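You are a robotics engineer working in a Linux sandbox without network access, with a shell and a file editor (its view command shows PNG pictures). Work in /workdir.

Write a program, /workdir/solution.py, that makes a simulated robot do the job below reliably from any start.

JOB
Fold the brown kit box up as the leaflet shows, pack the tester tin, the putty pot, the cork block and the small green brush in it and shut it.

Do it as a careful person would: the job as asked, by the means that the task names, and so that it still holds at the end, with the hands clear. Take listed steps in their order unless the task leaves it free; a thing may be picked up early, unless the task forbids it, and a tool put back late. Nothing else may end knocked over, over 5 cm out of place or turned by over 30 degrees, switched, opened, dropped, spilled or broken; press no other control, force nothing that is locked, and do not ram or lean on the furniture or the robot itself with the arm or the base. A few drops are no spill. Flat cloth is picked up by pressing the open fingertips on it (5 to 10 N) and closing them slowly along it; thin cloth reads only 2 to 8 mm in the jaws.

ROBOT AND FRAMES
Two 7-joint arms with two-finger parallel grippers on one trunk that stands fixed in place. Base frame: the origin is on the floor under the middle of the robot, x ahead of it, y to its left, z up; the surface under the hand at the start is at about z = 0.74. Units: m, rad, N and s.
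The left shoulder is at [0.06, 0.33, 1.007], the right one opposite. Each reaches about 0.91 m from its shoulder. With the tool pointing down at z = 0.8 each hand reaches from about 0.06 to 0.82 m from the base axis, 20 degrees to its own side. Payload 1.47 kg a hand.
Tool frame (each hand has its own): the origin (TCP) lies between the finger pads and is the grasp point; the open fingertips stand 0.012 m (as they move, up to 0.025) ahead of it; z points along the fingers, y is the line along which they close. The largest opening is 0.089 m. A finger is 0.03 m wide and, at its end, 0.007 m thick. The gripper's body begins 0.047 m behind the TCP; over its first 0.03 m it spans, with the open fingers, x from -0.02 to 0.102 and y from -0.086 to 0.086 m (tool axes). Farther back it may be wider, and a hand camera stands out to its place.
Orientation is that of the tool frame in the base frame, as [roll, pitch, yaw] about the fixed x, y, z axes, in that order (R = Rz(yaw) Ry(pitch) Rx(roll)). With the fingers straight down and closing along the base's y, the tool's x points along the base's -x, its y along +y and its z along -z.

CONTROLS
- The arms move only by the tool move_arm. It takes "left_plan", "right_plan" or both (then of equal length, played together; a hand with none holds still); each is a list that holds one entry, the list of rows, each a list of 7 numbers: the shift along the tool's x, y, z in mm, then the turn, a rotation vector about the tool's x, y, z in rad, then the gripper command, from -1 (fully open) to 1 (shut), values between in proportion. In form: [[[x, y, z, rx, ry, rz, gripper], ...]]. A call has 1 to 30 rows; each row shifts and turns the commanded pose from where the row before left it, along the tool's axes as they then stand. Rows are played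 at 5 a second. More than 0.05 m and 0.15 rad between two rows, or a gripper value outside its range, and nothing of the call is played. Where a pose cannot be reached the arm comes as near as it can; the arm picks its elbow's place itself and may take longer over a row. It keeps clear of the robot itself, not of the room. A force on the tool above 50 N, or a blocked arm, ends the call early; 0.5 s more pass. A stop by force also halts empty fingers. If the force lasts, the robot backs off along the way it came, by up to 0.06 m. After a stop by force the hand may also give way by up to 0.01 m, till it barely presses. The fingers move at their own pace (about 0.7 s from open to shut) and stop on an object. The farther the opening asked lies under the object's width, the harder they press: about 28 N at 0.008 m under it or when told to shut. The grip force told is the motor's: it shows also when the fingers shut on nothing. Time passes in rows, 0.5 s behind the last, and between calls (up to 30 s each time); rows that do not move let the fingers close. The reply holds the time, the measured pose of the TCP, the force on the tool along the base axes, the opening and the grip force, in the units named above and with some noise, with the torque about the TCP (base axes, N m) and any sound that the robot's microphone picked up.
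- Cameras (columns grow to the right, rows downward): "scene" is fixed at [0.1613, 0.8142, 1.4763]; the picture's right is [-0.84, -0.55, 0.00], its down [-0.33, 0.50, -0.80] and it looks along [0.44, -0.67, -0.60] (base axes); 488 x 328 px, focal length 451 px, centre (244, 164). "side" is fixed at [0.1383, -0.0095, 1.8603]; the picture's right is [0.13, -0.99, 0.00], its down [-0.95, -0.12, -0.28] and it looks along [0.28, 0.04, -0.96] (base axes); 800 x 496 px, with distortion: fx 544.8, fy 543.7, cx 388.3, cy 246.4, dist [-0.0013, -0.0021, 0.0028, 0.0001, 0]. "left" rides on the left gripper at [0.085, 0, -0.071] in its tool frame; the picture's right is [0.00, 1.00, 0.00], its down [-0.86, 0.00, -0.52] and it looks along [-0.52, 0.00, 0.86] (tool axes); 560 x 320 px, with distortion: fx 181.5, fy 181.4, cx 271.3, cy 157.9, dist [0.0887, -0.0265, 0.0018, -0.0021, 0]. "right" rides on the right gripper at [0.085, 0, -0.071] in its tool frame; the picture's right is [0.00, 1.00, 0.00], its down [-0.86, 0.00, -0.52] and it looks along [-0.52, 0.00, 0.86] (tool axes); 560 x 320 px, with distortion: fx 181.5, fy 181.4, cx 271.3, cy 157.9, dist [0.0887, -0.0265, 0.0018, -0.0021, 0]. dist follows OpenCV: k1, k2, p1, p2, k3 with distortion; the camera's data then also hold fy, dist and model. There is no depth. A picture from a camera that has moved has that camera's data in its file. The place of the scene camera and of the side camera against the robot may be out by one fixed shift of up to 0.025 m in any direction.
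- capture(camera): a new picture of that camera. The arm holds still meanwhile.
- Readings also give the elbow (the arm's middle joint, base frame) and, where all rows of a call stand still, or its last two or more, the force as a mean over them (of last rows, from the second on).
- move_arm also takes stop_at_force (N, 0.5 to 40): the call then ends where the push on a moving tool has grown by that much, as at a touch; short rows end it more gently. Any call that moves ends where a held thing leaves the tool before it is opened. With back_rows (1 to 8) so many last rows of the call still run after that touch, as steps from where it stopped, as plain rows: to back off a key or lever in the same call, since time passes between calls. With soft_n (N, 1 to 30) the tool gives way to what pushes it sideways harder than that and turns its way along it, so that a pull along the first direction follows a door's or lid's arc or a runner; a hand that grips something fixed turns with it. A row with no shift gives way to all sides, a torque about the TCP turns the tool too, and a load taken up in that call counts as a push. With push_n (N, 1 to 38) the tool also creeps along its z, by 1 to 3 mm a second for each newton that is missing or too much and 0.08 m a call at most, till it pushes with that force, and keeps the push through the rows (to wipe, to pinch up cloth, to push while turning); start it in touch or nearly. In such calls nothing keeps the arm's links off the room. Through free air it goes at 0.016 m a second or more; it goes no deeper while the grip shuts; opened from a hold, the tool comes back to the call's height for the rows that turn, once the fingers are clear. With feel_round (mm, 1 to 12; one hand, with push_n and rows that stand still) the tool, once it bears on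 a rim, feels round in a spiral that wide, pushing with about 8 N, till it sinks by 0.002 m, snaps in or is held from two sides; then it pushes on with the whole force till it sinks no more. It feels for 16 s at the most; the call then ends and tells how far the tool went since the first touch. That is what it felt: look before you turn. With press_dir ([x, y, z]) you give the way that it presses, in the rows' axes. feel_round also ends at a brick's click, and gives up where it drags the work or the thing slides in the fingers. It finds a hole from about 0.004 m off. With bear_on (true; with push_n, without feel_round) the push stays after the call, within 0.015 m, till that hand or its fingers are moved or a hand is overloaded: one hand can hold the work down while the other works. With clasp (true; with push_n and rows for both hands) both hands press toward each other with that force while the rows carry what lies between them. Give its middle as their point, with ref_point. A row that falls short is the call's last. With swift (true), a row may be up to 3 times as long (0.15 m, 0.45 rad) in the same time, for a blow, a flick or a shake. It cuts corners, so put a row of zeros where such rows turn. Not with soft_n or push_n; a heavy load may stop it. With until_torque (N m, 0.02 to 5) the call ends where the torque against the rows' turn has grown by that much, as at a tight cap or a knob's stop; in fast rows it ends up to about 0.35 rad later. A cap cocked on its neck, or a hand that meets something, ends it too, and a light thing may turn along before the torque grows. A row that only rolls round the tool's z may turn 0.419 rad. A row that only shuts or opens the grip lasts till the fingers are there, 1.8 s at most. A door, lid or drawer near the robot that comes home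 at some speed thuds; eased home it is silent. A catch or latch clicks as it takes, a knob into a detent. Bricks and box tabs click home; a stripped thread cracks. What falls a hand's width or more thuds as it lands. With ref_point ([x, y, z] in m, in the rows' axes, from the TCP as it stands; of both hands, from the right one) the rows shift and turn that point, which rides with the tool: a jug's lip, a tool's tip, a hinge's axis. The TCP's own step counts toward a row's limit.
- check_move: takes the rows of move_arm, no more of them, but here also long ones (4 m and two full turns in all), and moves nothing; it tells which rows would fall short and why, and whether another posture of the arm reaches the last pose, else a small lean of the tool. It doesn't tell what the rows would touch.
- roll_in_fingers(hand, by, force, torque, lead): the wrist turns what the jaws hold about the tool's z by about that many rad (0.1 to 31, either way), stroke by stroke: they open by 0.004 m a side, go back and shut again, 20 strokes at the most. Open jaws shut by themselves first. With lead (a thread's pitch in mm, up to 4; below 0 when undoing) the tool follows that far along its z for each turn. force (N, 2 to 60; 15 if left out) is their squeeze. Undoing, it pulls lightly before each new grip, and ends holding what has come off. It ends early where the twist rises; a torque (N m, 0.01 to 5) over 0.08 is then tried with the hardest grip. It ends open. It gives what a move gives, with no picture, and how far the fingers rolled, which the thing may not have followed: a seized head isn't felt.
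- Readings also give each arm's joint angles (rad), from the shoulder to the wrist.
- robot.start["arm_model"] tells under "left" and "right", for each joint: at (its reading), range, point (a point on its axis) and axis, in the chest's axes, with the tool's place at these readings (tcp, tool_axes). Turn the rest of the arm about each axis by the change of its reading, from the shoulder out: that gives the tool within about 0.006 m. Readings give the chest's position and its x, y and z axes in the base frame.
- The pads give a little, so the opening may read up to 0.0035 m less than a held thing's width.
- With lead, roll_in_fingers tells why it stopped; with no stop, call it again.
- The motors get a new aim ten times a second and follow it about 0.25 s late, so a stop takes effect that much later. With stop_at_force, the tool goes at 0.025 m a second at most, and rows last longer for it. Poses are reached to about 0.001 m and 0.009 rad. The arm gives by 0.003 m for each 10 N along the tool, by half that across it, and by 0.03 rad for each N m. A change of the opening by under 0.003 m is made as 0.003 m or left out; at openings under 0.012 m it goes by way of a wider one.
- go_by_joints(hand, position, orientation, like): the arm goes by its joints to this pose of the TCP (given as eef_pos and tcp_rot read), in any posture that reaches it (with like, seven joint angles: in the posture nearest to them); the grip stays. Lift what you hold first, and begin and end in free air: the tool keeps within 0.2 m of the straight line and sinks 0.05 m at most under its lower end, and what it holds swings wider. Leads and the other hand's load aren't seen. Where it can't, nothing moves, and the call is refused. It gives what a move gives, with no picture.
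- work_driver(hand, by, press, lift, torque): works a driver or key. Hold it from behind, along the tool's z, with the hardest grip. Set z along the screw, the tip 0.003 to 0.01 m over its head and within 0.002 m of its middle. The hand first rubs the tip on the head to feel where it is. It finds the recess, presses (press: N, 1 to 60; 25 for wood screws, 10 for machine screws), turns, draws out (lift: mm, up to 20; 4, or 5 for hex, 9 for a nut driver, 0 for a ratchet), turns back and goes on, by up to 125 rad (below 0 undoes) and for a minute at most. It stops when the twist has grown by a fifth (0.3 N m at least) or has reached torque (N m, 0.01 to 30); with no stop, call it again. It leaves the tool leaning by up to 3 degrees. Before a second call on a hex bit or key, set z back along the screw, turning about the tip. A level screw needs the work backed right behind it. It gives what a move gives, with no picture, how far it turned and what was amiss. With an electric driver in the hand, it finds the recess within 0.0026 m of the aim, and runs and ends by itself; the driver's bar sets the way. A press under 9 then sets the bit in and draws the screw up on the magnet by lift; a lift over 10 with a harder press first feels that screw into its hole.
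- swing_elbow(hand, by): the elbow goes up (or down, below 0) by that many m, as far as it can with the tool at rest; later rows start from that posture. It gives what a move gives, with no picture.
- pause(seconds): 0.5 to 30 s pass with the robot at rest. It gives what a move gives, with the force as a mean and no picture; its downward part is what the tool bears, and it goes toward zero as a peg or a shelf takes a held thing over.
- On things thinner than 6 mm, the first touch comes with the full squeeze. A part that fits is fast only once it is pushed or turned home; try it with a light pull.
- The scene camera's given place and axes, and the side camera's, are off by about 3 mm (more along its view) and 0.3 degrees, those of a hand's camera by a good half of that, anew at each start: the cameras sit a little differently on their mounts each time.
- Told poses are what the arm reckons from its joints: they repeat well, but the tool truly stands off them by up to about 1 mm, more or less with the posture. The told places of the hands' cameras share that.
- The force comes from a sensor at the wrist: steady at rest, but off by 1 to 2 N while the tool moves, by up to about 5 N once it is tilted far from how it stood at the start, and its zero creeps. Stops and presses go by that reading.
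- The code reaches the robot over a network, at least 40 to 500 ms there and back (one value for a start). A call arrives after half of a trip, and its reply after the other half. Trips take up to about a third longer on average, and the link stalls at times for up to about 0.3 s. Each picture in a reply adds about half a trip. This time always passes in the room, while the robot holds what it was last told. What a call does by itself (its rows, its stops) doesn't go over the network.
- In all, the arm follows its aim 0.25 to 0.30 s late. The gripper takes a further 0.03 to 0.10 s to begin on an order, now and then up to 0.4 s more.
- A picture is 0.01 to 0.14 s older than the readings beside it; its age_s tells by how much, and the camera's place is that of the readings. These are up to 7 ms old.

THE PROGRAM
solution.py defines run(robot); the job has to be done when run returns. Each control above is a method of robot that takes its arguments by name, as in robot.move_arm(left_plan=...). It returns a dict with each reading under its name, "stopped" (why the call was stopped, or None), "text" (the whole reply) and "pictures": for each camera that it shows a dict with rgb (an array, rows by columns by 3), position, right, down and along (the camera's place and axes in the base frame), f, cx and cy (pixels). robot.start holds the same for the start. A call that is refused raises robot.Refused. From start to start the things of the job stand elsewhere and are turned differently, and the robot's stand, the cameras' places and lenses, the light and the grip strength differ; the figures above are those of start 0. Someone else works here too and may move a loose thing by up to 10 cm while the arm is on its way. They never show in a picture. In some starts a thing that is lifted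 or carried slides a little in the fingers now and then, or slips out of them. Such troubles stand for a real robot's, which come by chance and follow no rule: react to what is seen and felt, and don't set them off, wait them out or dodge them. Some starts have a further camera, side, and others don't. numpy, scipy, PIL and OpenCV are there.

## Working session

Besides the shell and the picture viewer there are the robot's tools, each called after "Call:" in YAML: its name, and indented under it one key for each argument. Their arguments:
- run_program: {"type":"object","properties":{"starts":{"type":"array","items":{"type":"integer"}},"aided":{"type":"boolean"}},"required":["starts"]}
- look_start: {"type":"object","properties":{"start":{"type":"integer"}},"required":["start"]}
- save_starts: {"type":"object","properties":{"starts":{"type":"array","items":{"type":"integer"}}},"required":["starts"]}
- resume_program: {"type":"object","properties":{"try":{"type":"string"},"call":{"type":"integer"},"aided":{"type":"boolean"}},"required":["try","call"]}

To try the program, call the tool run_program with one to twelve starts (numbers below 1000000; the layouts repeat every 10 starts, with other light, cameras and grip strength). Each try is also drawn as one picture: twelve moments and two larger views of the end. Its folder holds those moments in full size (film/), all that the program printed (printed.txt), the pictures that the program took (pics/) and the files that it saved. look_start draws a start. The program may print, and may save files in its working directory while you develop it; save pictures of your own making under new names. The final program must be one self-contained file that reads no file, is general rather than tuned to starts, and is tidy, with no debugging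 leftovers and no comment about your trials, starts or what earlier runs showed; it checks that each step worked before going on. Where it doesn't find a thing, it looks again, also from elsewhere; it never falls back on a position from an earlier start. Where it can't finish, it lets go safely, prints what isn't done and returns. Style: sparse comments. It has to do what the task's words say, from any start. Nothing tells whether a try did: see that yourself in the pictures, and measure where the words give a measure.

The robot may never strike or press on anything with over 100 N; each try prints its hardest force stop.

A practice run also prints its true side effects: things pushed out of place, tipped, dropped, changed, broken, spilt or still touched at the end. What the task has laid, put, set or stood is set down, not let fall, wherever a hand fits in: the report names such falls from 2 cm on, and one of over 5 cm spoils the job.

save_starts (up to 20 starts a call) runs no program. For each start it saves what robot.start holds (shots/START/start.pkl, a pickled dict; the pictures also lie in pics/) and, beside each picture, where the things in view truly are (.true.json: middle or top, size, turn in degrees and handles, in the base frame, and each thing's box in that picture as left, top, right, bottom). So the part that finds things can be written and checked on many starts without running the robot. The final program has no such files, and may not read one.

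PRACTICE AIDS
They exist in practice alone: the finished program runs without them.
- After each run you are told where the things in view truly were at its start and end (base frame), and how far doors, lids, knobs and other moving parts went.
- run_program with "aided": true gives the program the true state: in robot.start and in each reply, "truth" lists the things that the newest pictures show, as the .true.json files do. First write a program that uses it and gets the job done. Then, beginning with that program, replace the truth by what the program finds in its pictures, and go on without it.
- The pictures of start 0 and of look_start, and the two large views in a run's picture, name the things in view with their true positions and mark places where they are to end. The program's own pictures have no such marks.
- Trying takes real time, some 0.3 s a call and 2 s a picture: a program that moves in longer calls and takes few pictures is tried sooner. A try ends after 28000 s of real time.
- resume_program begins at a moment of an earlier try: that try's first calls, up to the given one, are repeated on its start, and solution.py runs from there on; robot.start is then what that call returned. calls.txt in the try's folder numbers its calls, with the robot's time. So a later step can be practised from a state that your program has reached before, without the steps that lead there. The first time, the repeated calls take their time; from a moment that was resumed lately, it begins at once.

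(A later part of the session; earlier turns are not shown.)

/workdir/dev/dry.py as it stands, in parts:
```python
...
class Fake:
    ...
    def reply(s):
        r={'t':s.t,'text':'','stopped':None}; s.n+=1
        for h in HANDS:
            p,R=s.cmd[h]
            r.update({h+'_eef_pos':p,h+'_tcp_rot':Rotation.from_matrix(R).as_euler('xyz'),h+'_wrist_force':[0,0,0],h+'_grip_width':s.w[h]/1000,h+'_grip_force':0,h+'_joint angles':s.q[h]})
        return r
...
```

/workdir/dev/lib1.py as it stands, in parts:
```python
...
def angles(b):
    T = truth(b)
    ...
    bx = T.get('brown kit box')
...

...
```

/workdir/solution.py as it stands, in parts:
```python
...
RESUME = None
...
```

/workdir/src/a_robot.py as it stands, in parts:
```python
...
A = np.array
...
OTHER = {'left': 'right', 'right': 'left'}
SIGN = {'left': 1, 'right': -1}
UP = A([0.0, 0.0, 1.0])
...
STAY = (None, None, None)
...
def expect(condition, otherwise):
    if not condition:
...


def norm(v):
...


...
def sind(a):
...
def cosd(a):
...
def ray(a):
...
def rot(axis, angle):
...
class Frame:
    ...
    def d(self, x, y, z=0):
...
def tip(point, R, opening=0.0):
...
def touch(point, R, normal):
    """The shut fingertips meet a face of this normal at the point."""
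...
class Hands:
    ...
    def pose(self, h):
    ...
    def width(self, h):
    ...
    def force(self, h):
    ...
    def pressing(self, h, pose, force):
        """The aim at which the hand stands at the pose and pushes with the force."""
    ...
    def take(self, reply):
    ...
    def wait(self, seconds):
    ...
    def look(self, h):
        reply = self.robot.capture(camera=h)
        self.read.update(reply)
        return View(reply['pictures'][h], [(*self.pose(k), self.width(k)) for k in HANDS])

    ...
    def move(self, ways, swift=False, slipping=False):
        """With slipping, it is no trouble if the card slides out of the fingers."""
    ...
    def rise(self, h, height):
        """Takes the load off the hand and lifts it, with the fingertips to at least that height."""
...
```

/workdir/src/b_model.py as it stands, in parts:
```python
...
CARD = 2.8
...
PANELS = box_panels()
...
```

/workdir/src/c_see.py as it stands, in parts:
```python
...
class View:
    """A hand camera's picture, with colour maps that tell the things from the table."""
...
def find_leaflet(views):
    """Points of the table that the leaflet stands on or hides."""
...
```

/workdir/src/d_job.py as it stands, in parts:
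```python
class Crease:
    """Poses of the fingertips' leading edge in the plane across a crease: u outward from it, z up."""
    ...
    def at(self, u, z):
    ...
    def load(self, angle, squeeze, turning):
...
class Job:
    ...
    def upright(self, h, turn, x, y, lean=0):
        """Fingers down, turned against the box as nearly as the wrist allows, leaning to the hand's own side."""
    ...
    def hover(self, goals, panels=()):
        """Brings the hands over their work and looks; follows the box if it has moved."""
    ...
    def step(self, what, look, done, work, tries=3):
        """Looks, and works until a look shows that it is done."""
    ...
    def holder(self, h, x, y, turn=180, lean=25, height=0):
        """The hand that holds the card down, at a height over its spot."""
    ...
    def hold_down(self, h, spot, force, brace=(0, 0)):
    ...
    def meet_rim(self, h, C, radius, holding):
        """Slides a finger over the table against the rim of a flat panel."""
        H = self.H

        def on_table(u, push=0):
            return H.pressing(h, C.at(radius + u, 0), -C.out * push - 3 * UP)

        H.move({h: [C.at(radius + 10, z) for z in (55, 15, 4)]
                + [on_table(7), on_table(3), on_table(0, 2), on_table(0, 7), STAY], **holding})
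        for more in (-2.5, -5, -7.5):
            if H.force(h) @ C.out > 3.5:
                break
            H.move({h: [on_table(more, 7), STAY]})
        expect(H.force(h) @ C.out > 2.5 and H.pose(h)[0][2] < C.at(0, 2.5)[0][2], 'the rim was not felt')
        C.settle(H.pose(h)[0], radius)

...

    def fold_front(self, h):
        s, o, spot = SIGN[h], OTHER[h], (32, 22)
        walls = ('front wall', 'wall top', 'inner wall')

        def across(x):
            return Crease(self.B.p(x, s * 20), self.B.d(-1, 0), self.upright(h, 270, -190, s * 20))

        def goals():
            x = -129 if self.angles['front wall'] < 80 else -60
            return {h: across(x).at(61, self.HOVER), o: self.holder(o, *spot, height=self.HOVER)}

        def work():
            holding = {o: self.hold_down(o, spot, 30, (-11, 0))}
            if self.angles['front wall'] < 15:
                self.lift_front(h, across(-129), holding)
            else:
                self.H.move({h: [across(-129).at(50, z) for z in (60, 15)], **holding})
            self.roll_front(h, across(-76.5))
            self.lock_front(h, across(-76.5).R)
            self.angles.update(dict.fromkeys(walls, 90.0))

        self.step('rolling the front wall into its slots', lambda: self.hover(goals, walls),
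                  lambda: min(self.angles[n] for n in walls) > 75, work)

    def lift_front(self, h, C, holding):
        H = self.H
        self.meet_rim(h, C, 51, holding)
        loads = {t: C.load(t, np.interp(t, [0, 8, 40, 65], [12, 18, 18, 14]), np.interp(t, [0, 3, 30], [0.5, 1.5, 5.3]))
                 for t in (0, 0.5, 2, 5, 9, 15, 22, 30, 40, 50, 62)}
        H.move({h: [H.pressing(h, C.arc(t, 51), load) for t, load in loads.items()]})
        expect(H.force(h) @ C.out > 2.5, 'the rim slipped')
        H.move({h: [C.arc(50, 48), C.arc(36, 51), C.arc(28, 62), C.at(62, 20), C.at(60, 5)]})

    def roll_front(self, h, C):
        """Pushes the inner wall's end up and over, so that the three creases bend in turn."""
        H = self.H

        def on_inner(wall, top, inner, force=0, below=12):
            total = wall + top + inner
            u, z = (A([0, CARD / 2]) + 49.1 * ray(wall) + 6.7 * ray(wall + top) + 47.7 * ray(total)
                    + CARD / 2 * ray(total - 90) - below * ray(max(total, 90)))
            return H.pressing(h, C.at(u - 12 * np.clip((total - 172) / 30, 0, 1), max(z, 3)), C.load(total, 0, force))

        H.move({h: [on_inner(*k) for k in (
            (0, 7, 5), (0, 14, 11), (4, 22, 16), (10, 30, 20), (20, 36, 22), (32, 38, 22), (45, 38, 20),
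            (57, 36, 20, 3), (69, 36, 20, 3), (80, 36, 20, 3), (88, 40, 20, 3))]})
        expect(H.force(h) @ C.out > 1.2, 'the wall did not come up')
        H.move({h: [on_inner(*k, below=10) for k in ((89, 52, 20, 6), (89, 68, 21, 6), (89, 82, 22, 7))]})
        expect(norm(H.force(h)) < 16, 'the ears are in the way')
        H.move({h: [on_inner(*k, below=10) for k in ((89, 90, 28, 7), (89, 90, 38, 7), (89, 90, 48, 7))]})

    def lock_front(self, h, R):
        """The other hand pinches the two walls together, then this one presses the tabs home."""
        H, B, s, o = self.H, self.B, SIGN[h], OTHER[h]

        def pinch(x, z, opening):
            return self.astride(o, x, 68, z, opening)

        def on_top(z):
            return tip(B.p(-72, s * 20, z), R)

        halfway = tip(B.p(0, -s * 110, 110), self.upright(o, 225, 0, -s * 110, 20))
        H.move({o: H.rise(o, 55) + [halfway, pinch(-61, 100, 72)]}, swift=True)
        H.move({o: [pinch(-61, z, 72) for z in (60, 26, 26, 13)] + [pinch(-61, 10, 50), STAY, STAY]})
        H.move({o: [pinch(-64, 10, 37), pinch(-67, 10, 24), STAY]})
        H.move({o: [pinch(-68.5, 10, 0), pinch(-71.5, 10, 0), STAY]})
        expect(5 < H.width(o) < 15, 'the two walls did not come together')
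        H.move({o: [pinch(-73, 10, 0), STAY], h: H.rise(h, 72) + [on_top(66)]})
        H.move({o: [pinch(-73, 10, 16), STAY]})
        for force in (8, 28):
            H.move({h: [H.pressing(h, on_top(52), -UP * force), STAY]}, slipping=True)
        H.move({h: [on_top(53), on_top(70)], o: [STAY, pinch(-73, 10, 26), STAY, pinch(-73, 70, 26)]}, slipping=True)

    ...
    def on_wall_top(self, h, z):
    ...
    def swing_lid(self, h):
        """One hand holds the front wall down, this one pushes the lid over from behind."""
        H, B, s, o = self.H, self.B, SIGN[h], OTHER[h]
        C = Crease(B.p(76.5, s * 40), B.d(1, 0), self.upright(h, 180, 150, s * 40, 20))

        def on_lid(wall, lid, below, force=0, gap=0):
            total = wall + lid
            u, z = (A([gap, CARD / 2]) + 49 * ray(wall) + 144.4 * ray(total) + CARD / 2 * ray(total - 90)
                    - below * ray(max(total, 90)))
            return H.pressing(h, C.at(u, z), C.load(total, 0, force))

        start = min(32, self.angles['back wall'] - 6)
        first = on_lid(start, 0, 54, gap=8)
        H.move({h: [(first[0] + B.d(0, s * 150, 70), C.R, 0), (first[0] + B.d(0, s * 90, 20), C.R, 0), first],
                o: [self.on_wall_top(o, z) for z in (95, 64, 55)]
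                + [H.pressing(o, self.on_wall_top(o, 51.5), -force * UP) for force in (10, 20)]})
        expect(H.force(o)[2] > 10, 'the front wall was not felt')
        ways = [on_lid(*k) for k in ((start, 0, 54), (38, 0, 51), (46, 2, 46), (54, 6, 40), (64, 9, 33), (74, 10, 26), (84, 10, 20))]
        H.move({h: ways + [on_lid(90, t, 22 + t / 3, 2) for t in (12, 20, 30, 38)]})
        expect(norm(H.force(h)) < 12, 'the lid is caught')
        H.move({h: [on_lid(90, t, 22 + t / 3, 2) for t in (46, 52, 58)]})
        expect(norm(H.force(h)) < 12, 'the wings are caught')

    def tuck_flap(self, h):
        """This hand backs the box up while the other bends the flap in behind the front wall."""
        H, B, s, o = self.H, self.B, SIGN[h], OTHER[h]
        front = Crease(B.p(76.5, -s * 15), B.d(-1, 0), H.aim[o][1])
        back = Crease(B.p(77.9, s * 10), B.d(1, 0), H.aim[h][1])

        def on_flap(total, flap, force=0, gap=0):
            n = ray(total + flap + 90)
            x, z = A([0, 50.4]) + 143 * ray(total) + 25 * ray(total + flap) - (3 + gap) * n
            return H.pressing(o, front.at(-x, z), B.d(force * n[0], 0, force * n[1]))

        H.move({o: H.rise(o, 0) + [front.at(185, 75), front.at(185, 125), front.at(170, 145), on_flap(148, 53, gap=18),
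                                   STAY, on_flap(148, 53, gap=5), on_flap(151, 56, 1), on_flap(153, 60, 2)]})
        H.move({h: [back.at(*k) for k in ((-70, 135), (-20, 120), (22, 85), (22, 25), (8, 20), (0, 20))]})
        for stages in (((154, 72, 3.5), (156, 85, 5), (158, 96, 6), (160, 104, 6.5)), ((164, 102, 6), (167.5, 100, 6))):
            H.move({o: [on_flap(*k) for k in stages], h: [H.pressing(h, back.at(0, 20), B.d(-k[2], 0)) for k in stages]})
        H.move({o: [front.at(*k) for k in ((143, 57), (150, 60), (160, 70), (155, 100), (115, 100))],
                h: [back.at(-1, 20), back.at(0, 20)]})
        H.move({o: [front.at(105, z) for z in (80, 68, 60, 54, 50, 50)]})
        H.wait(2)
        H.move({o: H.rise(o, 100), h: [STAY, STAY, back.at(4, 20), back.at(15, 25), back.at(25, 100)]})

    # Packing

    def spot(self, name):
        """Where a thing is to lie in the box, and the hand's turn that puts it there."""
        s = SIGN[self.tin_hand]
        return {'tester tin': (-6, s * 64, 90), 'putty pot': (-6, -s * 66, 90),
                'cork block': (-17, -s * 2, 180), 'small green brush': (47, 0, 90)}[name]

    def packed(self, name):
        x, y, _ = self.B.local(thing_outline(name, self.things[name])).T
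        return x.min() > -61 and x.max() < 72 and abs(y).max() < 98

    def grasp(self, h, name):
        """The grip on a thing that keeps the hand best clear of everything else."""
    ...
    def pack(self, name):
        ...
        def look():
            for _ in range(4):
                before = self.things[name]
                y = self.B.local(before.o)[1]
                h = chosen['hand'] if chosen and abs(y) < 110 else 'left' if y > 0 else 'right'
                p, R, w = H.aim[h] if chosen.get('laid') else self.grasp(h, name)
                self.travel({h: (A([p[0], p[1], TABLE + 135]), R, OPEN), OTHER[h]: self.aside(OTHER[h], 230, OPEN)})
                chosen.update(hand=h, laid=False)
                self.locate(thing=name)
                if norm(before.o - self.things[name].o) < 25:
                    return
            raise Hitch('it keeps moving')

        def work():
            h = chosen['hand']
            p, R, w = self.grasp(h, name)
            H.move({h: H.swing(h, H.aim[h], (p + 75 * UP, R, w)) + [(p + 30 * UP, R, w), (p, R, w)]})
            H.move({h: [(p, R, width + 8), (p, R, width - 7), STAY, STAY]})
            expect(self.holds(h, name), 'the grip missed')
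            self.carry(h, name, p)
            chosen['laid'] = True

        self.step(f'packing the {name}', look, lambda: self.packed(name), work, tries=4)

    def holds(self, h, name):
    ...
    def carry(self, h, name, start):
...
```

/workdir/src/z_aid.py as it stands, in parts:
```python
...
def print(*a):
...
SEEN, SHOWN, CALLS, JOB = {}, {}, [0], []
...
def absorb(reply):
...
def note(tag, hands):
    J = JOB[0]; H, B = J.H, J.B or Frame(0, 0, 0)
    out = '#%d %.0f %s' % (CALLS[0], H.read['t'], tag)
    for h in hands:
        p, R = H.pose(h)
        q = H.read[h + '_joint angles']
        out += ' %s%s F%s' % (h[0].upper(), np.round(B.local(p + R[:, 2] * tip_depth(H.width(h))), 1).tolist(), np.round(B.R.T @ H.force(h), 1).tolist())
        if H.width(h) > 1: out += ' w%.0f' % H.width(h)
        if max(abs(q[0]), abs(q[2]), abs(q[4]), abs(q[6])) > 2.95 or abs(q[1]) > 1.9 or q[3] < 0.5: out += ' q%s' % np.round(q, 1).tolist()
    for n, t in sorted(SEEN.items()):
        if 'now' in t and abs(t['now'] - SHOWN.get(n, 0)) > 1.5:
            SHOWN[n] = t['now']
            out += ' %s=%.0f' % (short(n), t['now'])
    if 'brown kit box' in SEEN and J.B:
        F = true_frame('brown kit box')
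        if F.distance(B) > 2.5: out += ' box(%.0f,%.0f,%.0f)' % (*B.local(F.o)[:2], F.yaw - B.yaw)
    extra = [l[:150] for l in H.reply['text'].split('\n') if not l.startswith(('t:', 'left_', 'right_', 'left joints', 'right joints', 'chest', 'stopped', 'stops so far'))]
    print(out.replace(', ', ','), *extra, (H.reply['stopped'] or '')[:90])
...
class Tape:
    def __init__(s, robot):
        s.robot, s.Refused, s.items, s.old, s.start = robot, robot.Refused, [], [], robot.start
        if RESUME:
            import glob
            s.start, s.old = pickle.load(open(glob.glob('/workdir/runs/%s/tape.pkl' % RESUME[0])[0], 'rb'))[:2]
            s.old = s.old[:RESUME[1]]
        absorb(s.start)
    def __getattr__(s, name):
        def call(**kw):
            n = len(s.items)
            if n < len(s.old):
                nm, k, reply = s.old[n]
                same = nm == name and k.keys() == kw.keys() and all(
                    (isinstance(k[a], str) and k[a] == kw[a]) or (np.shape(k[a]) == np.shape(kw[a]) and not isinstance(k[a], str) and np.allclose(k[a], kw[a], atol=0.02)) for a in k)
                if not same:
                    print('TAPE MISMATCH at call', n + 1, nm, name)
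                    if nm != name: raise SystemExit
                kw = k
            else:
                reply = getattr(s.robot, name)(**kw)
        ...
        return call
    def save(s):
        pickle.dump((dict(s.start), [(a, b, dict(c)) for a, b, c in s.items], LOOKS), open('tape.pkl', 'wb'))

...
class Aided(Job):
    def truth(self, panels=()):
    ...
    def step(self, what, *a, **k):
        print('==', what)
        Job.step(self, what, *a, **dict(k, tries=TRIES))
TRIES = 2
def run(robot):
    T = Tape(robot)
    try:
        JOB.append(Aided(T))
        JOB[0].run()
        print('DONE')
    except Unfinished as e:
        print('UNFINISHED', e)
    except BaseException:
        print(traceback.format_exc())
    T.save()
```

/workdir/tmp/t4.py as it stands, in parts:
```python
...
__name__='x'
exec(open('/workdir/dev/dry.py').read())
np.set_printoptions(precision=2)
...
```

```bash
cd /workdir && for s in 0 6 2 4; do echo "--- $s"; sed -n '/== rolling/,/== sliding/p' runs/045_start$s/log.txt | grep -v "travel\|back_off\|  look\|==" | sed 's/\.[0-9]\([],]\)/\1/g; s/_front//' | cut -c1-150 | head -$([ $s = 0 ] && echo 22 || echo 13); done
```

```text
--- 0
#59 125 meet_rim L[33,24,3] F[3,7,37] R[-185,-20,-0] F[-5,1,2] 
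#60 128 lift R[-158,-20,44] F[-9,-1,8] iw=29 wt=33 
#61 130 lift R[-194,-19,5] F[0,-0,0] iw=10 wt=12 
#62 133 roll R[-50,-20,75] F[-4,-0,2] fw=91 iw=23 wt=32 
#63 134 roll R[-32,-21,42] F[-1,-0,3] wt=81 
#64 135 roll R[-36,-20,25] F[3,-1,6] iw=34 wt=99 
#65 138 lock L[-60,90,99] F[0,0,0] w72 
#66 140 lock L[-60,65,9] F[-0,0,0] w50 box(-3,-1,0) 
#67 141 lock L[-66,65,9] F[-0,0,0] w27 iw=60 lfe=90 rfe=90 box(-2,-2,0) 
#68 142 lock L[-70,65,9] F[-0,-0,2] w21 fw=89 iw=82 wt=84 box(-2,-2,0) 
rolling the front wall into its slots: the two walls did not come together
#80 162 work L[30,22,2] F[1,7,38] R[-185,-16,15] F[-0,-0,0] 
#81 165 roll R[-50,-17,74] F[-0,-0,-0] 
rolling the front wall into its slots: the wall did not come up
UNFINISHED rolling the front wall into its slots
--- 6
#59 121 meet_rim L[-188,9,0] F[-5,0,3] R[32,-24,4] F[3,-1,36] 
#60 124 lift L[-159,9,44] F[-8,-0,7] iw=40 wt=24 
#61 126 lift L[-198,7,5] F[0,0,0] iw=16 wt=8 
#62 129 roll L[-55,7,74] F[-4,0,2] fw=91 iw=34 wt=22 
#63 130 roll L[-35,7,42] F[-0,-0,4] lfe=94 rfe=94 wt=77 
#64 132 roll L[-41,7,24] F[4,-0,6] iw=45 lfe=93 rfe=92 wt=98 
#65 134 lock R[-61,-89,100] F[0,-0,-1] w72 iw=38 box(-15,1,0) 
#66 136 lock R[-55,-68,26] F[-10,-5,31] w52 iw=53 box(-12,12,6) 
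rolling the front wall into its slots: the left hand fell short
#77 152 work L[-191,8,15] F[0,-0,-0] R[31,-24,3] F[1,-0,37] 
#78 155 roll L[-55,9,74] F[0,0,0] fw=56 wt=64 
rolling the front wall into its slots: the wall did not come up
UNFINISHED rolling the front wall into its slots
--- 2
#59 124 meet_rim L[-189,9,-2] F[-7,0,1] R[31,-23,3] F[4,-4,38] 
#60 127 lift L[-160,9,43] F[-9,0,9] iw=47 wt=18 
#61 130 lift L[-197,7,2] F[-0,-0,-0] iw=20 wt=6 
#62 133 roll L[-55,7,75] F[-4,-0,2] fw=91 iw=39 wt=17 
#63 134 roll L[-35,8,43] F[-1,0,5] iw=45 wt=66 
#64 136 roll L[-42,7,24] F[3,-0,5] fw=88 iw=53 lfe=91 rfe=91 wt=92 
#65 138 lock R[-61,-89,100] F[0,-0,0] w72 iw=44 wt=96 box(-9,-0,0) 
#66 140 lock R[-61,-68,11] F[-2,-6,4] w50 iw=45 box(-10,6,3) 
#67 142 lock R[-66,-68,10] F[0,-5,-0] w27 iw=62 box(-1,3,0) 
#68 143 lock R[-70,-67,9] F[0,-4,1] w16 iw=100 wt=73 box(1,4,-1) 
rolling the front wall into its slots: the two walls did not come together
--- 4
#59 124 meet_rim L[32,22,3] F[3,0,36] R[-194,-11,-1] F[-12,-0,1] 
#60 127 lift R[-160,-12,37] F[0,0,-0] 
rolling the front wall into its slots: the rim slipped
#67 138 meet_rim L[32,23,3] F[3,1,37] R[-193,-10,-1] F[-9,-0,1] 
#68 141 lift R[-166,-10,42] F[-9,0,6] iw=23 wt=33 
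#69 143 lift R[-202,-8,4] F[0,0,-0] iw=7 wt=12 
#70 146 roll R[-56,-7,75] F[-3,0,2] fw=91 iw=18 lfe=93 wt=34 
#71 147 roll R[-38,-7,42] F[-0,0,4] wt=92 
#72 149 roll R[-43,-6,24] F[3,0,6] iw=48 rfe=92 wt=98 
#73 152 lock L[-61,90,100] F[0,0,0] w72 iw=41 lfe=91 box(-14,-2,0) 
#74 154 lock L[-61,69,11] F[-2,5,3] w50 wt=97 box(-17,-11,-7) 
#75 155 lock L[-66,69,9] F[1,6,0] w27 fw=89 iw=63 rfe=90 box(-4,-5,-1) 
#76 157 lock L[-71,68,9] F[1,5,0] w11 iw=109 wt=70 box(2,-4,1) 
```

```bash
cd /workdir && sed -n '/== rolling/,/== folding the flap/p' runs/045_start2/log.txt | sed -n '15,60p' | grep -v "travel\|==" | sed 's/\.[0-9]\([],]\)/\1/g; s/_front//' | cut -c1-150; echo; sed -n '/#76 /,/== sliding/p' runs/045_start4/log.txt | grep -v travel | sed 's/\.[0-9]\([],]\)/\1/g; s/_front//' | cut -c1-170
python3 - <<'E'
import pickle
for run,h,calls in (('045_start0','left',(67,68,69)),('045_start2','right',(67,68,69)),('045_start4','left',(75,76,77)),('041_start0','left',(43,44,45)),('044_start2','right',(58,59))):
    it=pickle.load(open('/workdir/runs/%s/tape.pkl'%run,'rb'))[1]
    print(run,[(round(it[c-1][2][h+'_grip_width']*1000,1),it[c-1][2][h+'_grip_force'],round(it[c-1][2]['t']-it[c-2][2]['t'],2)) for c in calls])
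E
```

```text
#69 145 back_off L[-47,11,114] F[-0,-0,0] fw=90 iw=109 box(2,6,0) 
#70 146 back_off R[-71,-65,9] F[0,-0,0] w29 iw=101 wt=78 box(2,6,0) 
#71 148 back_off R[-71,-67,113] F[-0,-2,-1] w29 box(2,6,0) 
  look [434. -48.  12.] {'fw': 90, 'wt': 79, 'iw': 100}
  look [434. -48.  12.] {}
#79 161 work R[-73,-55,21] F[0,-0,0] w10 
#80 164 work L[24,64,170] F[-0,-0,0] R[-139,-85,21] F[0,-0,0] w30 box(-54,-49,-14) 
  look [ 391. -107.   -2.] {}

#76 157 lock L[-71,68,9] F[1,5,0] w11 iw=109 wt=70 box(2,-4,1) 
#77 158 lock L[-73,65,9] F[0,-0,0] w9 R[-72,-19,65] F[-0,0,-0] wt=72 box(0,-8,0) 
#78 160 lock L[-73,65,10] F[-0,0,0] w16 iw=101 wt=78 box(0,-8,0) 
#79 160 lock R[-71,-21,52] F[-0,-2,10] iw=94 wt=86 box(1,-6,0) heard: click, click 
#80 162 lock R[-72,-21,51] F[0,-2,28] iw=87 wt=92 box(1,-6,0) 
#81 163 lock L[-73,81,69] F[-0,-0,-0] w26 R[-71,-19,69] F[-0,0,-0] box(0,-8,0) 
  look [533.  33. -24.] {'fw': 89, 'wt': 92, 'iw': 87}
== sliding the box
045_start0 [(27.2, 7.3, 1.3), (21.2, 24.4, 1.3), (41.6, 0.8, 2.0)]
045_start2 [(26.8, 9.6, 1.4), (15.6, 20.8, 1.9), (9.2, 27.8, 1.5)]
045_start4 [(27.3, 10.3, 1.2), (10.8, 17.3, 1.9), (9.2, 22.7, 1.5)]
041_start0 [(26.0, 5.4, 1.3), (9.6, 22.8, 2.4), (9.2, 22.7, 1.4)]
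044_start2 [(24.8, 4.8, 1.3), (9.2, 27.9, 1.3)]
```

```bash
cd /workdir && grep -c click runs/045_start2/log.txt; grep click runs/045_start2/log.txt | cut -c1-200; sed -n '/== folding the flap/,$p' runs/045_start2/log.txt | grep -v "travel" | sed 's/\.[0-9]\([],]\)/\1/g; s/F\[-\?[01],-\?[01],-\?[01]\] //g' | cut -c1-140
```

```text
1
#90 181 bend R[266.0,-11.8,35.5] F[3.5,-0.7,1.3] flap=106 heard: click, click 
== folding the flap
  look [ 391. -107.   -2.] {'flap': 0}
#88 175 meet_rim L[179,23,4] F[-9,5,33] R[315,-11,0] F[7,-1,0] iw=99 
#89 178 bend R[303,-12,26] F[13,-0,5] flap=43 
#90 181 bend R[266,-11,35] F[3,-0,1] flap=106 heard: click, click 
#91 184 bend R[309,-11,44] flap=52 
  look [ 391. -108.   -2.] {'flap': 52}
== folding the right wing
  look [ 391. -108.   -2.] {'rw': 0}
#98 194 meet_rim L[196,24,3] F[-4,13,33] R[199,-148,-0] F[0,-6,1] 
#99 197 bend R[199,-137,26] F[2,-12,4] rw=42 
#100 201 bend R[199,-75,15] F[0,-1,2] rw=158 
#102 206 bend R[199,-120,54] rw=89 
  look [ 390. -108.   -2.] {'rw': 89}
== folding the left wing
  look [ 390. -108.   -2.] {'lw': 0}
#109 214 meet_rim L[199,149,-0] F[-0,7,4] R[194,-23,2] F[-2,-10,34] 
#110 217 bend L[199,138,25] F[1,12,5] lw=40 
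#111 221 bend L[200,76,15] F[1,0,3] lw=158 
#113 226 bend L[200,122,55] lw=89 
  look [ 389. -108.   -2.] {'lw': 89}
== sliding the box
  look [ 389. -108.   -2.] {}
#120 237 work L[-72,55,21] w10 
#121 240 work L[6,128,21] w30 R[128,-56,170] box(80,73,0) 
  look [471. -38.  -2.] {}
== raising the back wall
  look [471. -38.  -2.] {'bw': 0}
#131 260 work L[-25,24,3] F[-1,6,26] R[267,-15,16] w74 
#132 262 work R[269,-15,22] F[2,-1,2] w3 flap=90 
#133 266 work R[39,-17,205] F[1,-5,-1] w3 bw=90 flap=45 lid=8 
#135 270 work R[201,-13,161] F[2,-0,3] w3 flap=69 lid=3 box(2,-1,1) 
#136 273 work L[-23,25,74] R[189,-67,192] w50 bw=40 flap=53 box(2,-1,1) 
  look [473. -39.  -1.] {'bw': 40}
== packing the tester tin
  look [473. -39.  -1.] {} tester tin [-105.9  282] 97.0 0
#146 293 work L[-106,281,14] w80 
#147 295 work L[-106,281,8] w54 
#148 296 carry L[-106,282,76] w54 
#149 298 carry L[-5,64,78] w54 
#150 300 carry L[-5,63,11] w54 
#151 302 carry L[-5,64,84] w65 
  look [473. -39.  -1.] {} tester tin [-6.1 63] 67.0 0
== packing the putty pot
  look [473. -39.  -1.] {} putty pot [ -98.2 -275] -85.0 0
#158 310 work R[-98,-276,14] w76 
#159 312 work R[-98,-276,8] w49 
#160 313 carry R[-97,-276,75] w42 stopped in row 3 (right hand): the held thing left the tool; the commanded pose is now the
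packing the putty pot: stopped in row 3 (right hand): the held thing left the tool; the commanded pose is now the measured one
#161 315 back_off L[50,230,169] w89 
#162 316 back_off L[50,230,171] w89 
#163 317 back_off R[-98,-276,78] w62 
#164 319 back_off R[-98,-276,118] w62 
  look [473. -39.  -1.] {} putty pot [-110.2 -276. ] -14.0 0
#169 326 work R[-109,-275,13] w75 
#170 329 work R[-110,-275,8] w48 
#171 330 carry R[-110,-276,76] w48 
#172 332 carry R[-6,-65,76] w48 
#173 334 carry R[-6,-66,11] w48 
#174 336 carry R[-6,-66,82] w58 
  look [473. -39.  -1.] {} putty pot [ -5.8 -67] 12.0 0
== packing the cork block
  look [473. -39.  -1.] {} cork block [ 33.3 267] -97.0 0
#181 343 work L[34,267,11] w69 
#182 346 work L[33,267,5] w42 
#183 347 carry L[32,267,73] w42 
#184 353 carry L[-16,-1,75] w42 
#185 355 carry L[-16,-1,9] w42 
#186 357 carry L[-16,-1,80] w53 
  look [473. -39.  -1.] {} cork block [-17.   -2] 0.0 0
== packing the small green brush
  look [473. -39.  -1.] {} small green brush [  40.7 -268] -47.0 0
#193 364 work R[30,-257,3] w44 
#194 366 work R[31,-258,2] w18 
#195 368 carry R[30,-258,70] w18 
#196 369 carry R[12,-205,70] w11 stopped in row 5 (right hand): the held thing left the tool; the commanded pose is now the
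packing the small green brush: stopped in row 5 (right hand): the held thing left the tool; the commanded pose is now the measured one
#197 371 back_off L[49,229,170] w89 
#198 372 back_off L[49,229,171] w89 
#199 373 back_off R[12,-204,70] w31 
#200 374 back_off R[11,-204,114] w31 
  look [473. -39.  -1.] {} small green brush [  27.2 -238] -61.0 0
  look [473. -39.  -1.] {} small green brush [  27.2 -238] -61.0 0
#208 383 work R[19,-227,3] w44 
#209 386 work R[20,-225,2] w18 
#210 387 carry R[20,-227,70] w18 
#211 390 carry R[47,13,70] w18 
#212 391 carry R[47,13,5] w18 
#213 393 carry R[46,13,75] w29 
  look [473. -39.  -1.] {} small green brush [47.  -0] -90.0 0
== shutting the lid
  look [473. -39.  -1.] {'bw': 40, 'lid': 0}
#222 408 swing_lid L[-82,24,47] F[2,0,21] R[263,-40,48] F[1,-2,0] flap=64 box(5,6,5) 
#223 410 swing_lid R[23,-39,136] flap=52 lid=42 box(5,6,5) 
#224 412 swing_lid R[3,-40,105] lid=61 box(5,6,5) 
#225 415 tuck_flap L[-87,12,97] flap=59 box(5,6,5) 
#226 418 tuck_flap R[94,-10,20] F[2,-1,1] bw=91 flap=70 box(-0,6,4) 
#227 420 tuck_flap L[-75,13,68] R[91,-10,19] F[4,-2,1] flap=110 lid=67 box(-2,6,4) 
#228 421 tuck_flap L[-78,13,52] F[-1,0,3] R[91,-9,19] F[4,-2,1] lid=74 box(-3,6,4) 
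#229 423 tuck_flap L[-52,12,95] R[93,-10,20] F[2,-0,-0] bw=88 flap=94 lid=77 box(-3,6,3) 
#230 424 tuck_flap L[-41,13,52] F[-0,5,15] flap=85 lid=95 rbe=90 box(-3,6,3) 
#232 429 tuck_flap L[-41,12,99] F[2,-0,-1] R[117,-10,99] box(-4,6,3) 
  look [469. -33.   2.] {'bw': 88, 'lid': 95}
DONE
```

```bash
cd /workdir && sed -n '/== raising/,/== packing the tester/p;/== shutting/,$p' runs/045_start4/log.txt | grep -v "travel" | sed 's/\.[0-9]\([],]\)/\1/g; s/F\[-\?[01],-\?[01],-\?[01]\] //g' | cut -c1-170
```

```text
== raising the back wall
  look [470. -40.  -2.] {'bw': 0}
#141 266 work L[-25,25,4] F[-3,5,27] R[267,-14,16] w74 
#142 269 work R[269,-15,21] w3 flap=90 
#143 272 work R[40,-16,204] F[1,-2,-5] w3 bw=90 flap=45 lid=8 
#145 276 work R[200,-15,160] w3 flap=68 lid=2 box(2,-2,0) 
#146 278 work L[-23,24,75] R[189,-68,191] w50 bw=40 flap=54 
  look [472. -41.  -2.] {'bw': 40}
== packing the tester tin
== shutting the lid
  look [472. -41.  -2.] {'bw': 40, 'lid': 0}
#206 364 swing_lid L[-81,25,47] F[0,1,23] R[264,-41,48] F[0,-2,-0] flap=64 box(5,5,5) 
#207 367 swing_lid R[23,-40,136] flap=52 lid=42 box(5,5,5) 
#208 368 swing_lid R[3,-39,105] lid=61 box(5,5,5) 
#209 371 tuck_flap L[-87,13,98] flap=58 box(5,5,5) 
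#210 374 tuck_flap R[94,-11,20] F[2,-0,-0] bw=90 flap=69 lid=60 box(-0,5,4) 
#211 375 tuck_flap L[-74,14,68] F[-3,0,2] R[91,-10,20] F[5,-0,0] flap=112 lid=67 box(-3,5,3) 
#212 376 tuck_flap L[-77,13,53] F[-2,1,7] R[91,-10,20] F[4,-0,0] lid=73 box(-3,5,3) 
#213 378 tuck_flap L[-53,13,93] F[-2,0,2] R[94,-11,20] F[3,-0,-0] bw=85 flap=124 lid=56 box(-4,5,2) 
#214 380 tuck_flap L[-42,13,43] bw=75 flap=79 lid=48 box(-12,6,1) 
#216 384 tuck_flap L[-42,12,99] R[117,-10,101] bw=53 flap=63 lid=40 box(-13,6,1) 
  look [459. -35.  -2.] {'bw': 53, 'lid': 40}
#221 394 swing_lid L[-82,26,47] F[-3,4,26] R[264,-41,48] fw=90 lid=38 
#222 397 swing_lid R[23,-40,136] lid=58 
#223 398 swing_lid R[3,-40,105] lid=65 
#224 401 tuck_flap L[-87,13,97] 
#225 404 tuck_flap R[93,-10,20] bw=88 flap=70 lid=62 
#226 405 tuck_flap L[-73,14,69] F[-2,0,2] R[90,-9,19] F[3,-0,-0] bw=90 flap=110 lid=66 box(-2,-0,-1) 
#227 406 tuck_flap L[-76,14,53] F[-2,2,7] R[90,-9,19] F[3,-0,-0] lid=72 box(-3,-0,-1) 
#228 408 tuck_flap L[-51,13,93] R[93,-10,20] bw=75 flap=63 lid=46 box(-12,1,-2) 
#229 409 tuck_flap L[-41,13,44] box(-13,1,-2) 
#231 414 tuck_flap L[-41,12,99] R[118,-10,100] bw=52 lid=41 box(-13,1,-2) 
  look [446. -35.  -5.] {'bw': 52, 'lid': 41}
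UNFINISHED shutting the lid
```

```bash
cd /workdir && python3 - <<'E'
p='src/d_job.py'; s=open(p).read()
def rep(a,b):
    global s
    assert s.count(a)==1,(a,s.count(a))
    s=s.replace(a,b)
def between(a,b,new):
    global s
    i=s.index(a); j=s.index(b,i)
    s=s[:i]+new+s[j:]
between("        def on_table(u, push=0):","        for more in (-2.5, -5, -7.5):",'''        def on_table(u, push=0):
            return H.pressing(h, C.at(radius + u, 0 if down else 0.6), -C.out * push - down * UP)

        down = 4
        H.move({h: [C.at(radius + 10, z) for z in (55, 15, 4)] + [on_table(8), STAY], **holding})
        # Beyond the table's edge the finger has to stay above the top.
        down = 3 if H.pose(h)[0][2] > C.at(0, -1.2)[0][2] else 0
        H.move({h: [on_table(7), on_table(3), on_table(0, 2), on_table(0, 7), STAY]})
''')
between("    def fold_front(self, h):","    def lift_front(",'''    def fold_front(self, h):
        H, s, o, spot = self.H, SIGN[h], OTHER[h], (32, 22)
        walls = ('front wall', 'wall top', 'inner wall')
        presses = []
        H.heard = ''

        def across(x):
            return Crease(self.B.p(x, s * 20), self.B.d(-1, 0), self.upright(h, 270, -190, s * 20))

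        def rolled():
            return sum(self.angles[n] for n in walls) > 245

        def goals():
            x = -129 if self.angles['front wall'] < 15 else -76.5
            return {h: across(x).at(61, self.HOVER), o: self.holder(o, *spot, height=self.HOVER)}

        def work():
            holding = {o: self.hold_down(o, spot, 30, (-11, 0))}
            C = across(-76.5)
            if self.angles['front wall'] < 15:
                self.lift_front(h, across(-129), holding)
                self.raise_front(h, C)
            elif not rolled():
                H.move({h: [C.at(75, 100), C.at(75, 62)], **holding})
                H.move({h: [C.at(*k) for k in ((45, 62), (28, 62), (10, 63), (-8, 63), (-22, 60))]})
            if not rolled():
                self.roll_front(h, C)
            self.lock_front(h, C.R)
            presses.append(h)
            self.angles.update(dict.fromkeys(walls, 90.0))

        self.step('rolling the front wall into its slots', lambda: self.hover(goals, walls),
                  lambda: rolled() and ('click' in H.heard or len(presses) > 1), work, tries=5)

''')
between("    def roll_front(self, h, C):","    def lock_front(",'''    def on_inner(self, h, C, wall, top, inner, force=0, below=12):
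        """The fingertip near the inner wall's end; it bears with its other edge once that end points down."""
        total = wall + top + inner
        u, z = (A([0, CARD / 2]) + 49.1 * ray(wall) + 6.7 * ray(wall + top) + 47.7 * ray(total)
                + CARD / 2 * ray(total - 90) - below * ray(max(total, 90)))
        thickness = abs(C.out @ C.R) @ A([30, 12, 0])
        u -= thickness * np.clip((total - 172) / 30, 0, 1)
        return self.H.pressing(h, C.at(u, max(z, 3)), C.load(total, 0, force))

    def raise_front(self, h, C):
        self.H.move({h: [self.on_inner(h, C, *k) for k in (
            (0, 7, 5), (0, 14, 11), (4, 22, 16), (10, 30, 20), (20, 36, 22), (32, 38, 22), (45, 38, 20),
            (57, 36, 20, 3), (69, 36, 20, 3), (80, 36, 20, 3), (88, 40, 20, 3))]})
        expect(self.H.force(h) @ C.out > 1.2, 'the wall did not come up')

    def roll_front(self, h, C):
        H = self.H
        H.move({h: [self.on_inner(h, C, 89, *k, below=10) for k in ((52, 20, 6), (68, 21, 6), (82, 22, 7))]})
        expect(norm(H.force(h)) < 16, 'the ears are in the way')
        H.move({h: [self.on_inner(h, C, 89, 90, inner, 7, below=10) for inner in (28, 38, 48)]})

''')
rep("""        expect(5 < H.width(o) < 15, 'the two walls did not come together')
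""","""        for _ in range(12):
            if H.width(o) > 12:
                H.wait(1.5)
        expect(5 < H.width(o) < 15, 'the two walls did not come together')
""")
between("        start = min(32, self.angles['back wall'] - 6)","        ways = [on_lid(*k)","""        start = min(32, self.angles['back wall'] - 6)
        behind = on_lid(start, 0, 54, gap=30)[0]
        H.move({o: [self.on_wall_top(o, z) for z in (95, 64, 55)]
                + [H.pressing(o, self.on_wall_top(o, 51.5), -force * UP) for force in (10, 20)],
                h: [(behind + B.d(0, s * 150, 70), C.R, 0)]})
        expect(H.force(o)[2] > 10, 'the front wall was not felt')
        H.move({h: [(behind + B.d(0, s * 90, 20), C.R, 0), (behind, C.R, 0)]})
""")
between("    def tuck_flap(self, h):","    # Packing",'''    def tuck_flap(self, h):
        """This hand backs the box up and eases the lid down while the other bends the flap in behind the front wall."""
        H, B, s, o = self.H, self.B, SIGN[h], OTHER[h]
        front = Crease(B.p(76.5, -s * 15), B.d(-1, 0), H.aim[o][1])

        def on_flap(total, flap, force=0, gap=0):
            n = ray(total + flap + 90)
            x, z = A([0, 50.4]) + 143 * ray(total) + 21 * ray(total + flap) - (3 + gap) * n
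            return H.pressing(o, front.at(-x, z), B.d(force * n[0], 0, force * n[1]))

        def straddle(total, back=0, up=0):
            """One finger is behind the back wall, the other on the lid."""
            R = rot(B.d(0, 1), 193 - total) @ self.upright(h, 270, 40, s * 20)
            return tip(B.p(77.9 + back, s * 20, 32 + up) + 43 * B.d(cosd(total - 13), 0, sind(total - 13)), R, 86)

        def on_top(z):
            return touch(B.p(-50, -s * 15, z), front.R, UP)

        H.move({o: H.rise(o, 0) + [front.at(185, 75), front.at(185, 125), front.at(170, 145), on_flap(148, 53, gap=18),
                                   STAY, on_flap(148, 53, gap=5), on_flap(151, 56, 1), on_flap(153, 60, 2)]})
        H.move({h: [(H.aim[h][0] + B.d(30, 0, 35), None, None), straddle(154, 22, 50), STAY]}, swift=True)
        H.move({h: [straddle(154, *k) for k in ((20, 22), (10, 10), (3, 3), (0, 0))]}, slipping=True)
        for stages in (((154, 72, 3.5), (156, 85, 5), (158, 96, 6), (160, 104, 6.5)), ((164, 102, 6), (167.5, 100, 6))):
            H.move({o: [on_flap(*k) for k in stages],
                    h: [H.pressing(h, straddle(k[0] + 1), B.d(-k[2], 0, -4)) for k in stages]}, slipping=True)
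        H.move({h: [H.pressing(h, straddle(172), B.d(-2, 0, -5))]}, slipping=True)
        H.move({o: [front.at(150, 66), front.at(160, 75), front.at(155, 100), on_top(88)]}, slipping=True)
        H.move({o: [on_top(z) for z in (72, 62, 55, 51, 49.5)], h: [straddle(172)]}, slipping=True)
        H.wait(4)
        H.move({h: [straddle(172, *k) for k in ((4, 2), (12, 10), (20, 70))]}, slipping=True)
        H.move({o: H.rise(o, 100)})

''')
rep("""            self.carry(h, name, p)
            chosen['laid'] = True

        self.step(f'packing the {name}', look, lambda: self.packed(name), work, tries=4)
""","""            self.carry(h, name, p)
            chosen.update(laid=True, set_down=True)

        self.step(f'packing the {name}', look, lambda: chosen.get('set_down') and self.packed(name), work, tries=6)
""")
rep("""            h = chosen['hand']
            p, R, w = self.grasp(h, name)
""","""            h = chosen['hand']
            chosen['set_down'] = False
            p, R, w = self.grasp(h, name)
""")
open(p,'w').write(s)
p='src/a_robot.py'; s=open(p).read()
rep("""        reply = self.robot.capture(camera=h)
        self.read.update(reply)
""","""        reply = self.take(self.robot.capture(camera=h))
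""")
open(p,'w').write(s)
p='src/z_aid.py'; s=open(p).read()
between("        if RESUME:","    def save(s):",'''        if RESUME:
            start, old = pickle.load(open('/workdir/runs/%s/tape.pkl' % RESUME[0], 'rb'))[:2]
            absorb(start)
            s.start = dict(start)
            for _, _, reply in old[:RESUME[1]]:
                absorb(reply); s.start.update(reply)
            s.first = [View(r['pictures'][k['camera']], []) for n, k, r in old[:6] if n == 'capture'][:2]
        absorb(s.start)
    def __getattr__(s, name):
        def call(**kw):
            reply = getattr(s.robot, name)(**kw)
            s.items.append((name, kw, reply))
            CALLS[0] = len(s.items)
            absorb(reply)
            return reply
        return call
''')
rep("""        JOB[0].run()
""","""        J = JOB[0]
        if RESUME:
            J.truth(PANELS); J.leaflet = find_leaflet(T.first); J.tin_hand = 'left'
            exec(RESUME[2])
        else:
            J.run()
""")
rep("dict(k, tries=TRIES)","dict(k, tries=min(TRIES, k.get('tries', 3)))")
rep("TRIES = 2","TRIES = 3")
open(p,'w').write(s)
p='dev/dry.py'; s=open(p).read()
rep("r={'t':s.t,'text':'',","r={'t':s.t,'text':'heard: click',")
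open(p,'w').write(s)
E
cat > mk.sh <<'E'
#!/bin/bash
# mk.sh TAIL [RUNDIR CALL CODE]
cd /workdir
if [ -n "$2" ]; then R="('$2', $3, \"\"\"$4\"\"\")"; else R=None; fi
{ cat src/a_robot.py src/b_model.py src/c_see.py src/d_job.py; echo "RESUME = $R"; cat src/$1; } > solution.py
python3 -c "import ast;ast.parse(open('/workdir/solution.py').read())"
E
python3 dev/dry.py 4 8 -v | grep "shut\|layout\|slots"; sed -n '/brush/,/== shutting/p' runs/045_start4/log.txt | tail -6 | cut -c1-120; sed -n '/== shutting/,$p' runs/045_start4/log.txt | head -3 | cut -c1-120;  sed -n 198,204p runs/045_start4/calls.txt | cut -c1-80
```

```text
layout 4 [537.  38. -24.]
  nt wall into its slots  43s j7  1.13  2.73 err   0 hh   0 leaf  79 item  32 j6 0.6 j4 1.6 j135 1.1 wr 316  roll_front:321 row 2/3
  shutting the lid        43s j7 -2.13  1.93 err   0 hh  11 leaf 357 item  17 j6 -0.2 j4 0.8 j135 2.5 wr 277  move:244 row 0/5
layout 8 [ 519. -129.    1.]
  nt wall into its slots  43s j7  2.72  1.58 err   0 hh   0 leaf 222 item  47 j6 0.6 j4 1.6 j135 2.1 wr 291  lock_front:336 row 1/8
  shutting the lid        43s j7 -2.17  1.88 err   0 hh  11 leaf 268 item  17 j6 -0.2 j4 0.8 j135 2.5 wr 275  move:244 row 0/5
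#196 349 carry R[47.0,-13.6,6.0] F[0.4,0.4,-0.6] w18 
#197 351 carry R[46.3,-13.6,75.8] F[0.6,0.0,-0.4] w29 
#198 353 travel L[49.8,229.5,170.2] F[-0.2,-0.2,-0.1] w89 R[47.1,-13.9,122.5] F[0.3,0.4,-0.3] w89 
  look [472. -41.  -2.] {} small green brush [47.   0.6] 90.0 0
#201 356 travel L[-100.1,228.2,235.7] F[-0.4,-0.5,0.1] R[-86.2,-152.3,235.6] F[0.3,0.5,-1.0] 
== shutting the lid
== shutting the lid
#203 362 travel L[-84.9,24.1,126.6] F[0.7,0.0,0.6] R[150.2,-190.2,150.5] F[0.9,0.7,0.0] 
  look [472. -41.  -2.] {'bw': 40, 'lid': 0}
198 352.9 s move_arm
199 352.9 s capture
200 353.1 s capture
201 356.1 s move_arm
202 359.9 s go_by_joints
203 361.7 s move_arm
204 361.8 s capture
```

```bash
cd /workdir && ./mk.sh z_aid.py && cat > dev/show.sh <<'E'
#!/bin/bash
# show.sh RUN FROM [TO] : compact log
sed -n "/$2/,${3:+/$3/}${3:-\$}p" /workdir/runs/$1/log.txt 2>/dev/null
E
cat > dev/show.py <<'E'
import sys,re
run,a=sys.argv[1:3]; b=sys.argv[3] if len(sys.argv)>3 else None
on=False
for l in open('/workdir/runs/%s/log.txt'%run):
    if not on and re.search(a,l): on=True
    elif on and b and re.search(b,l): break
    if not on or re.search(r' travel| back_off',l) and not re.search('box\(|stopp|heard',l): continue
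    l=re.sub(r'-?\d+\.\d(?=[],])',lambda m:'%d'%round(float(m.group())),l); l=re.sub(r'F\[-?[01],-?[01],-?[01]\] ','',l)
    print(re.sub(r'^(#\d+) \d+ (\w{3})\w*',r'\1 \2',l).rstrip()[:150])
E
cat > dev/brief.py <<'E'
import sys,re,glob
for d in sorted(glob.glob('/workdir/runs/%s_*'%sys.argv[1])):
    L=open(d+'/log.txt').read().split('\n')
    print(d[-11:], '|', ' | '.join(l[-70:] for l in L if l and not l.startswith(('#','==','  '))), '| clicks', sum('click' in l for l in L))
E
rm dev/show.sh
```

```text
(no output)
```

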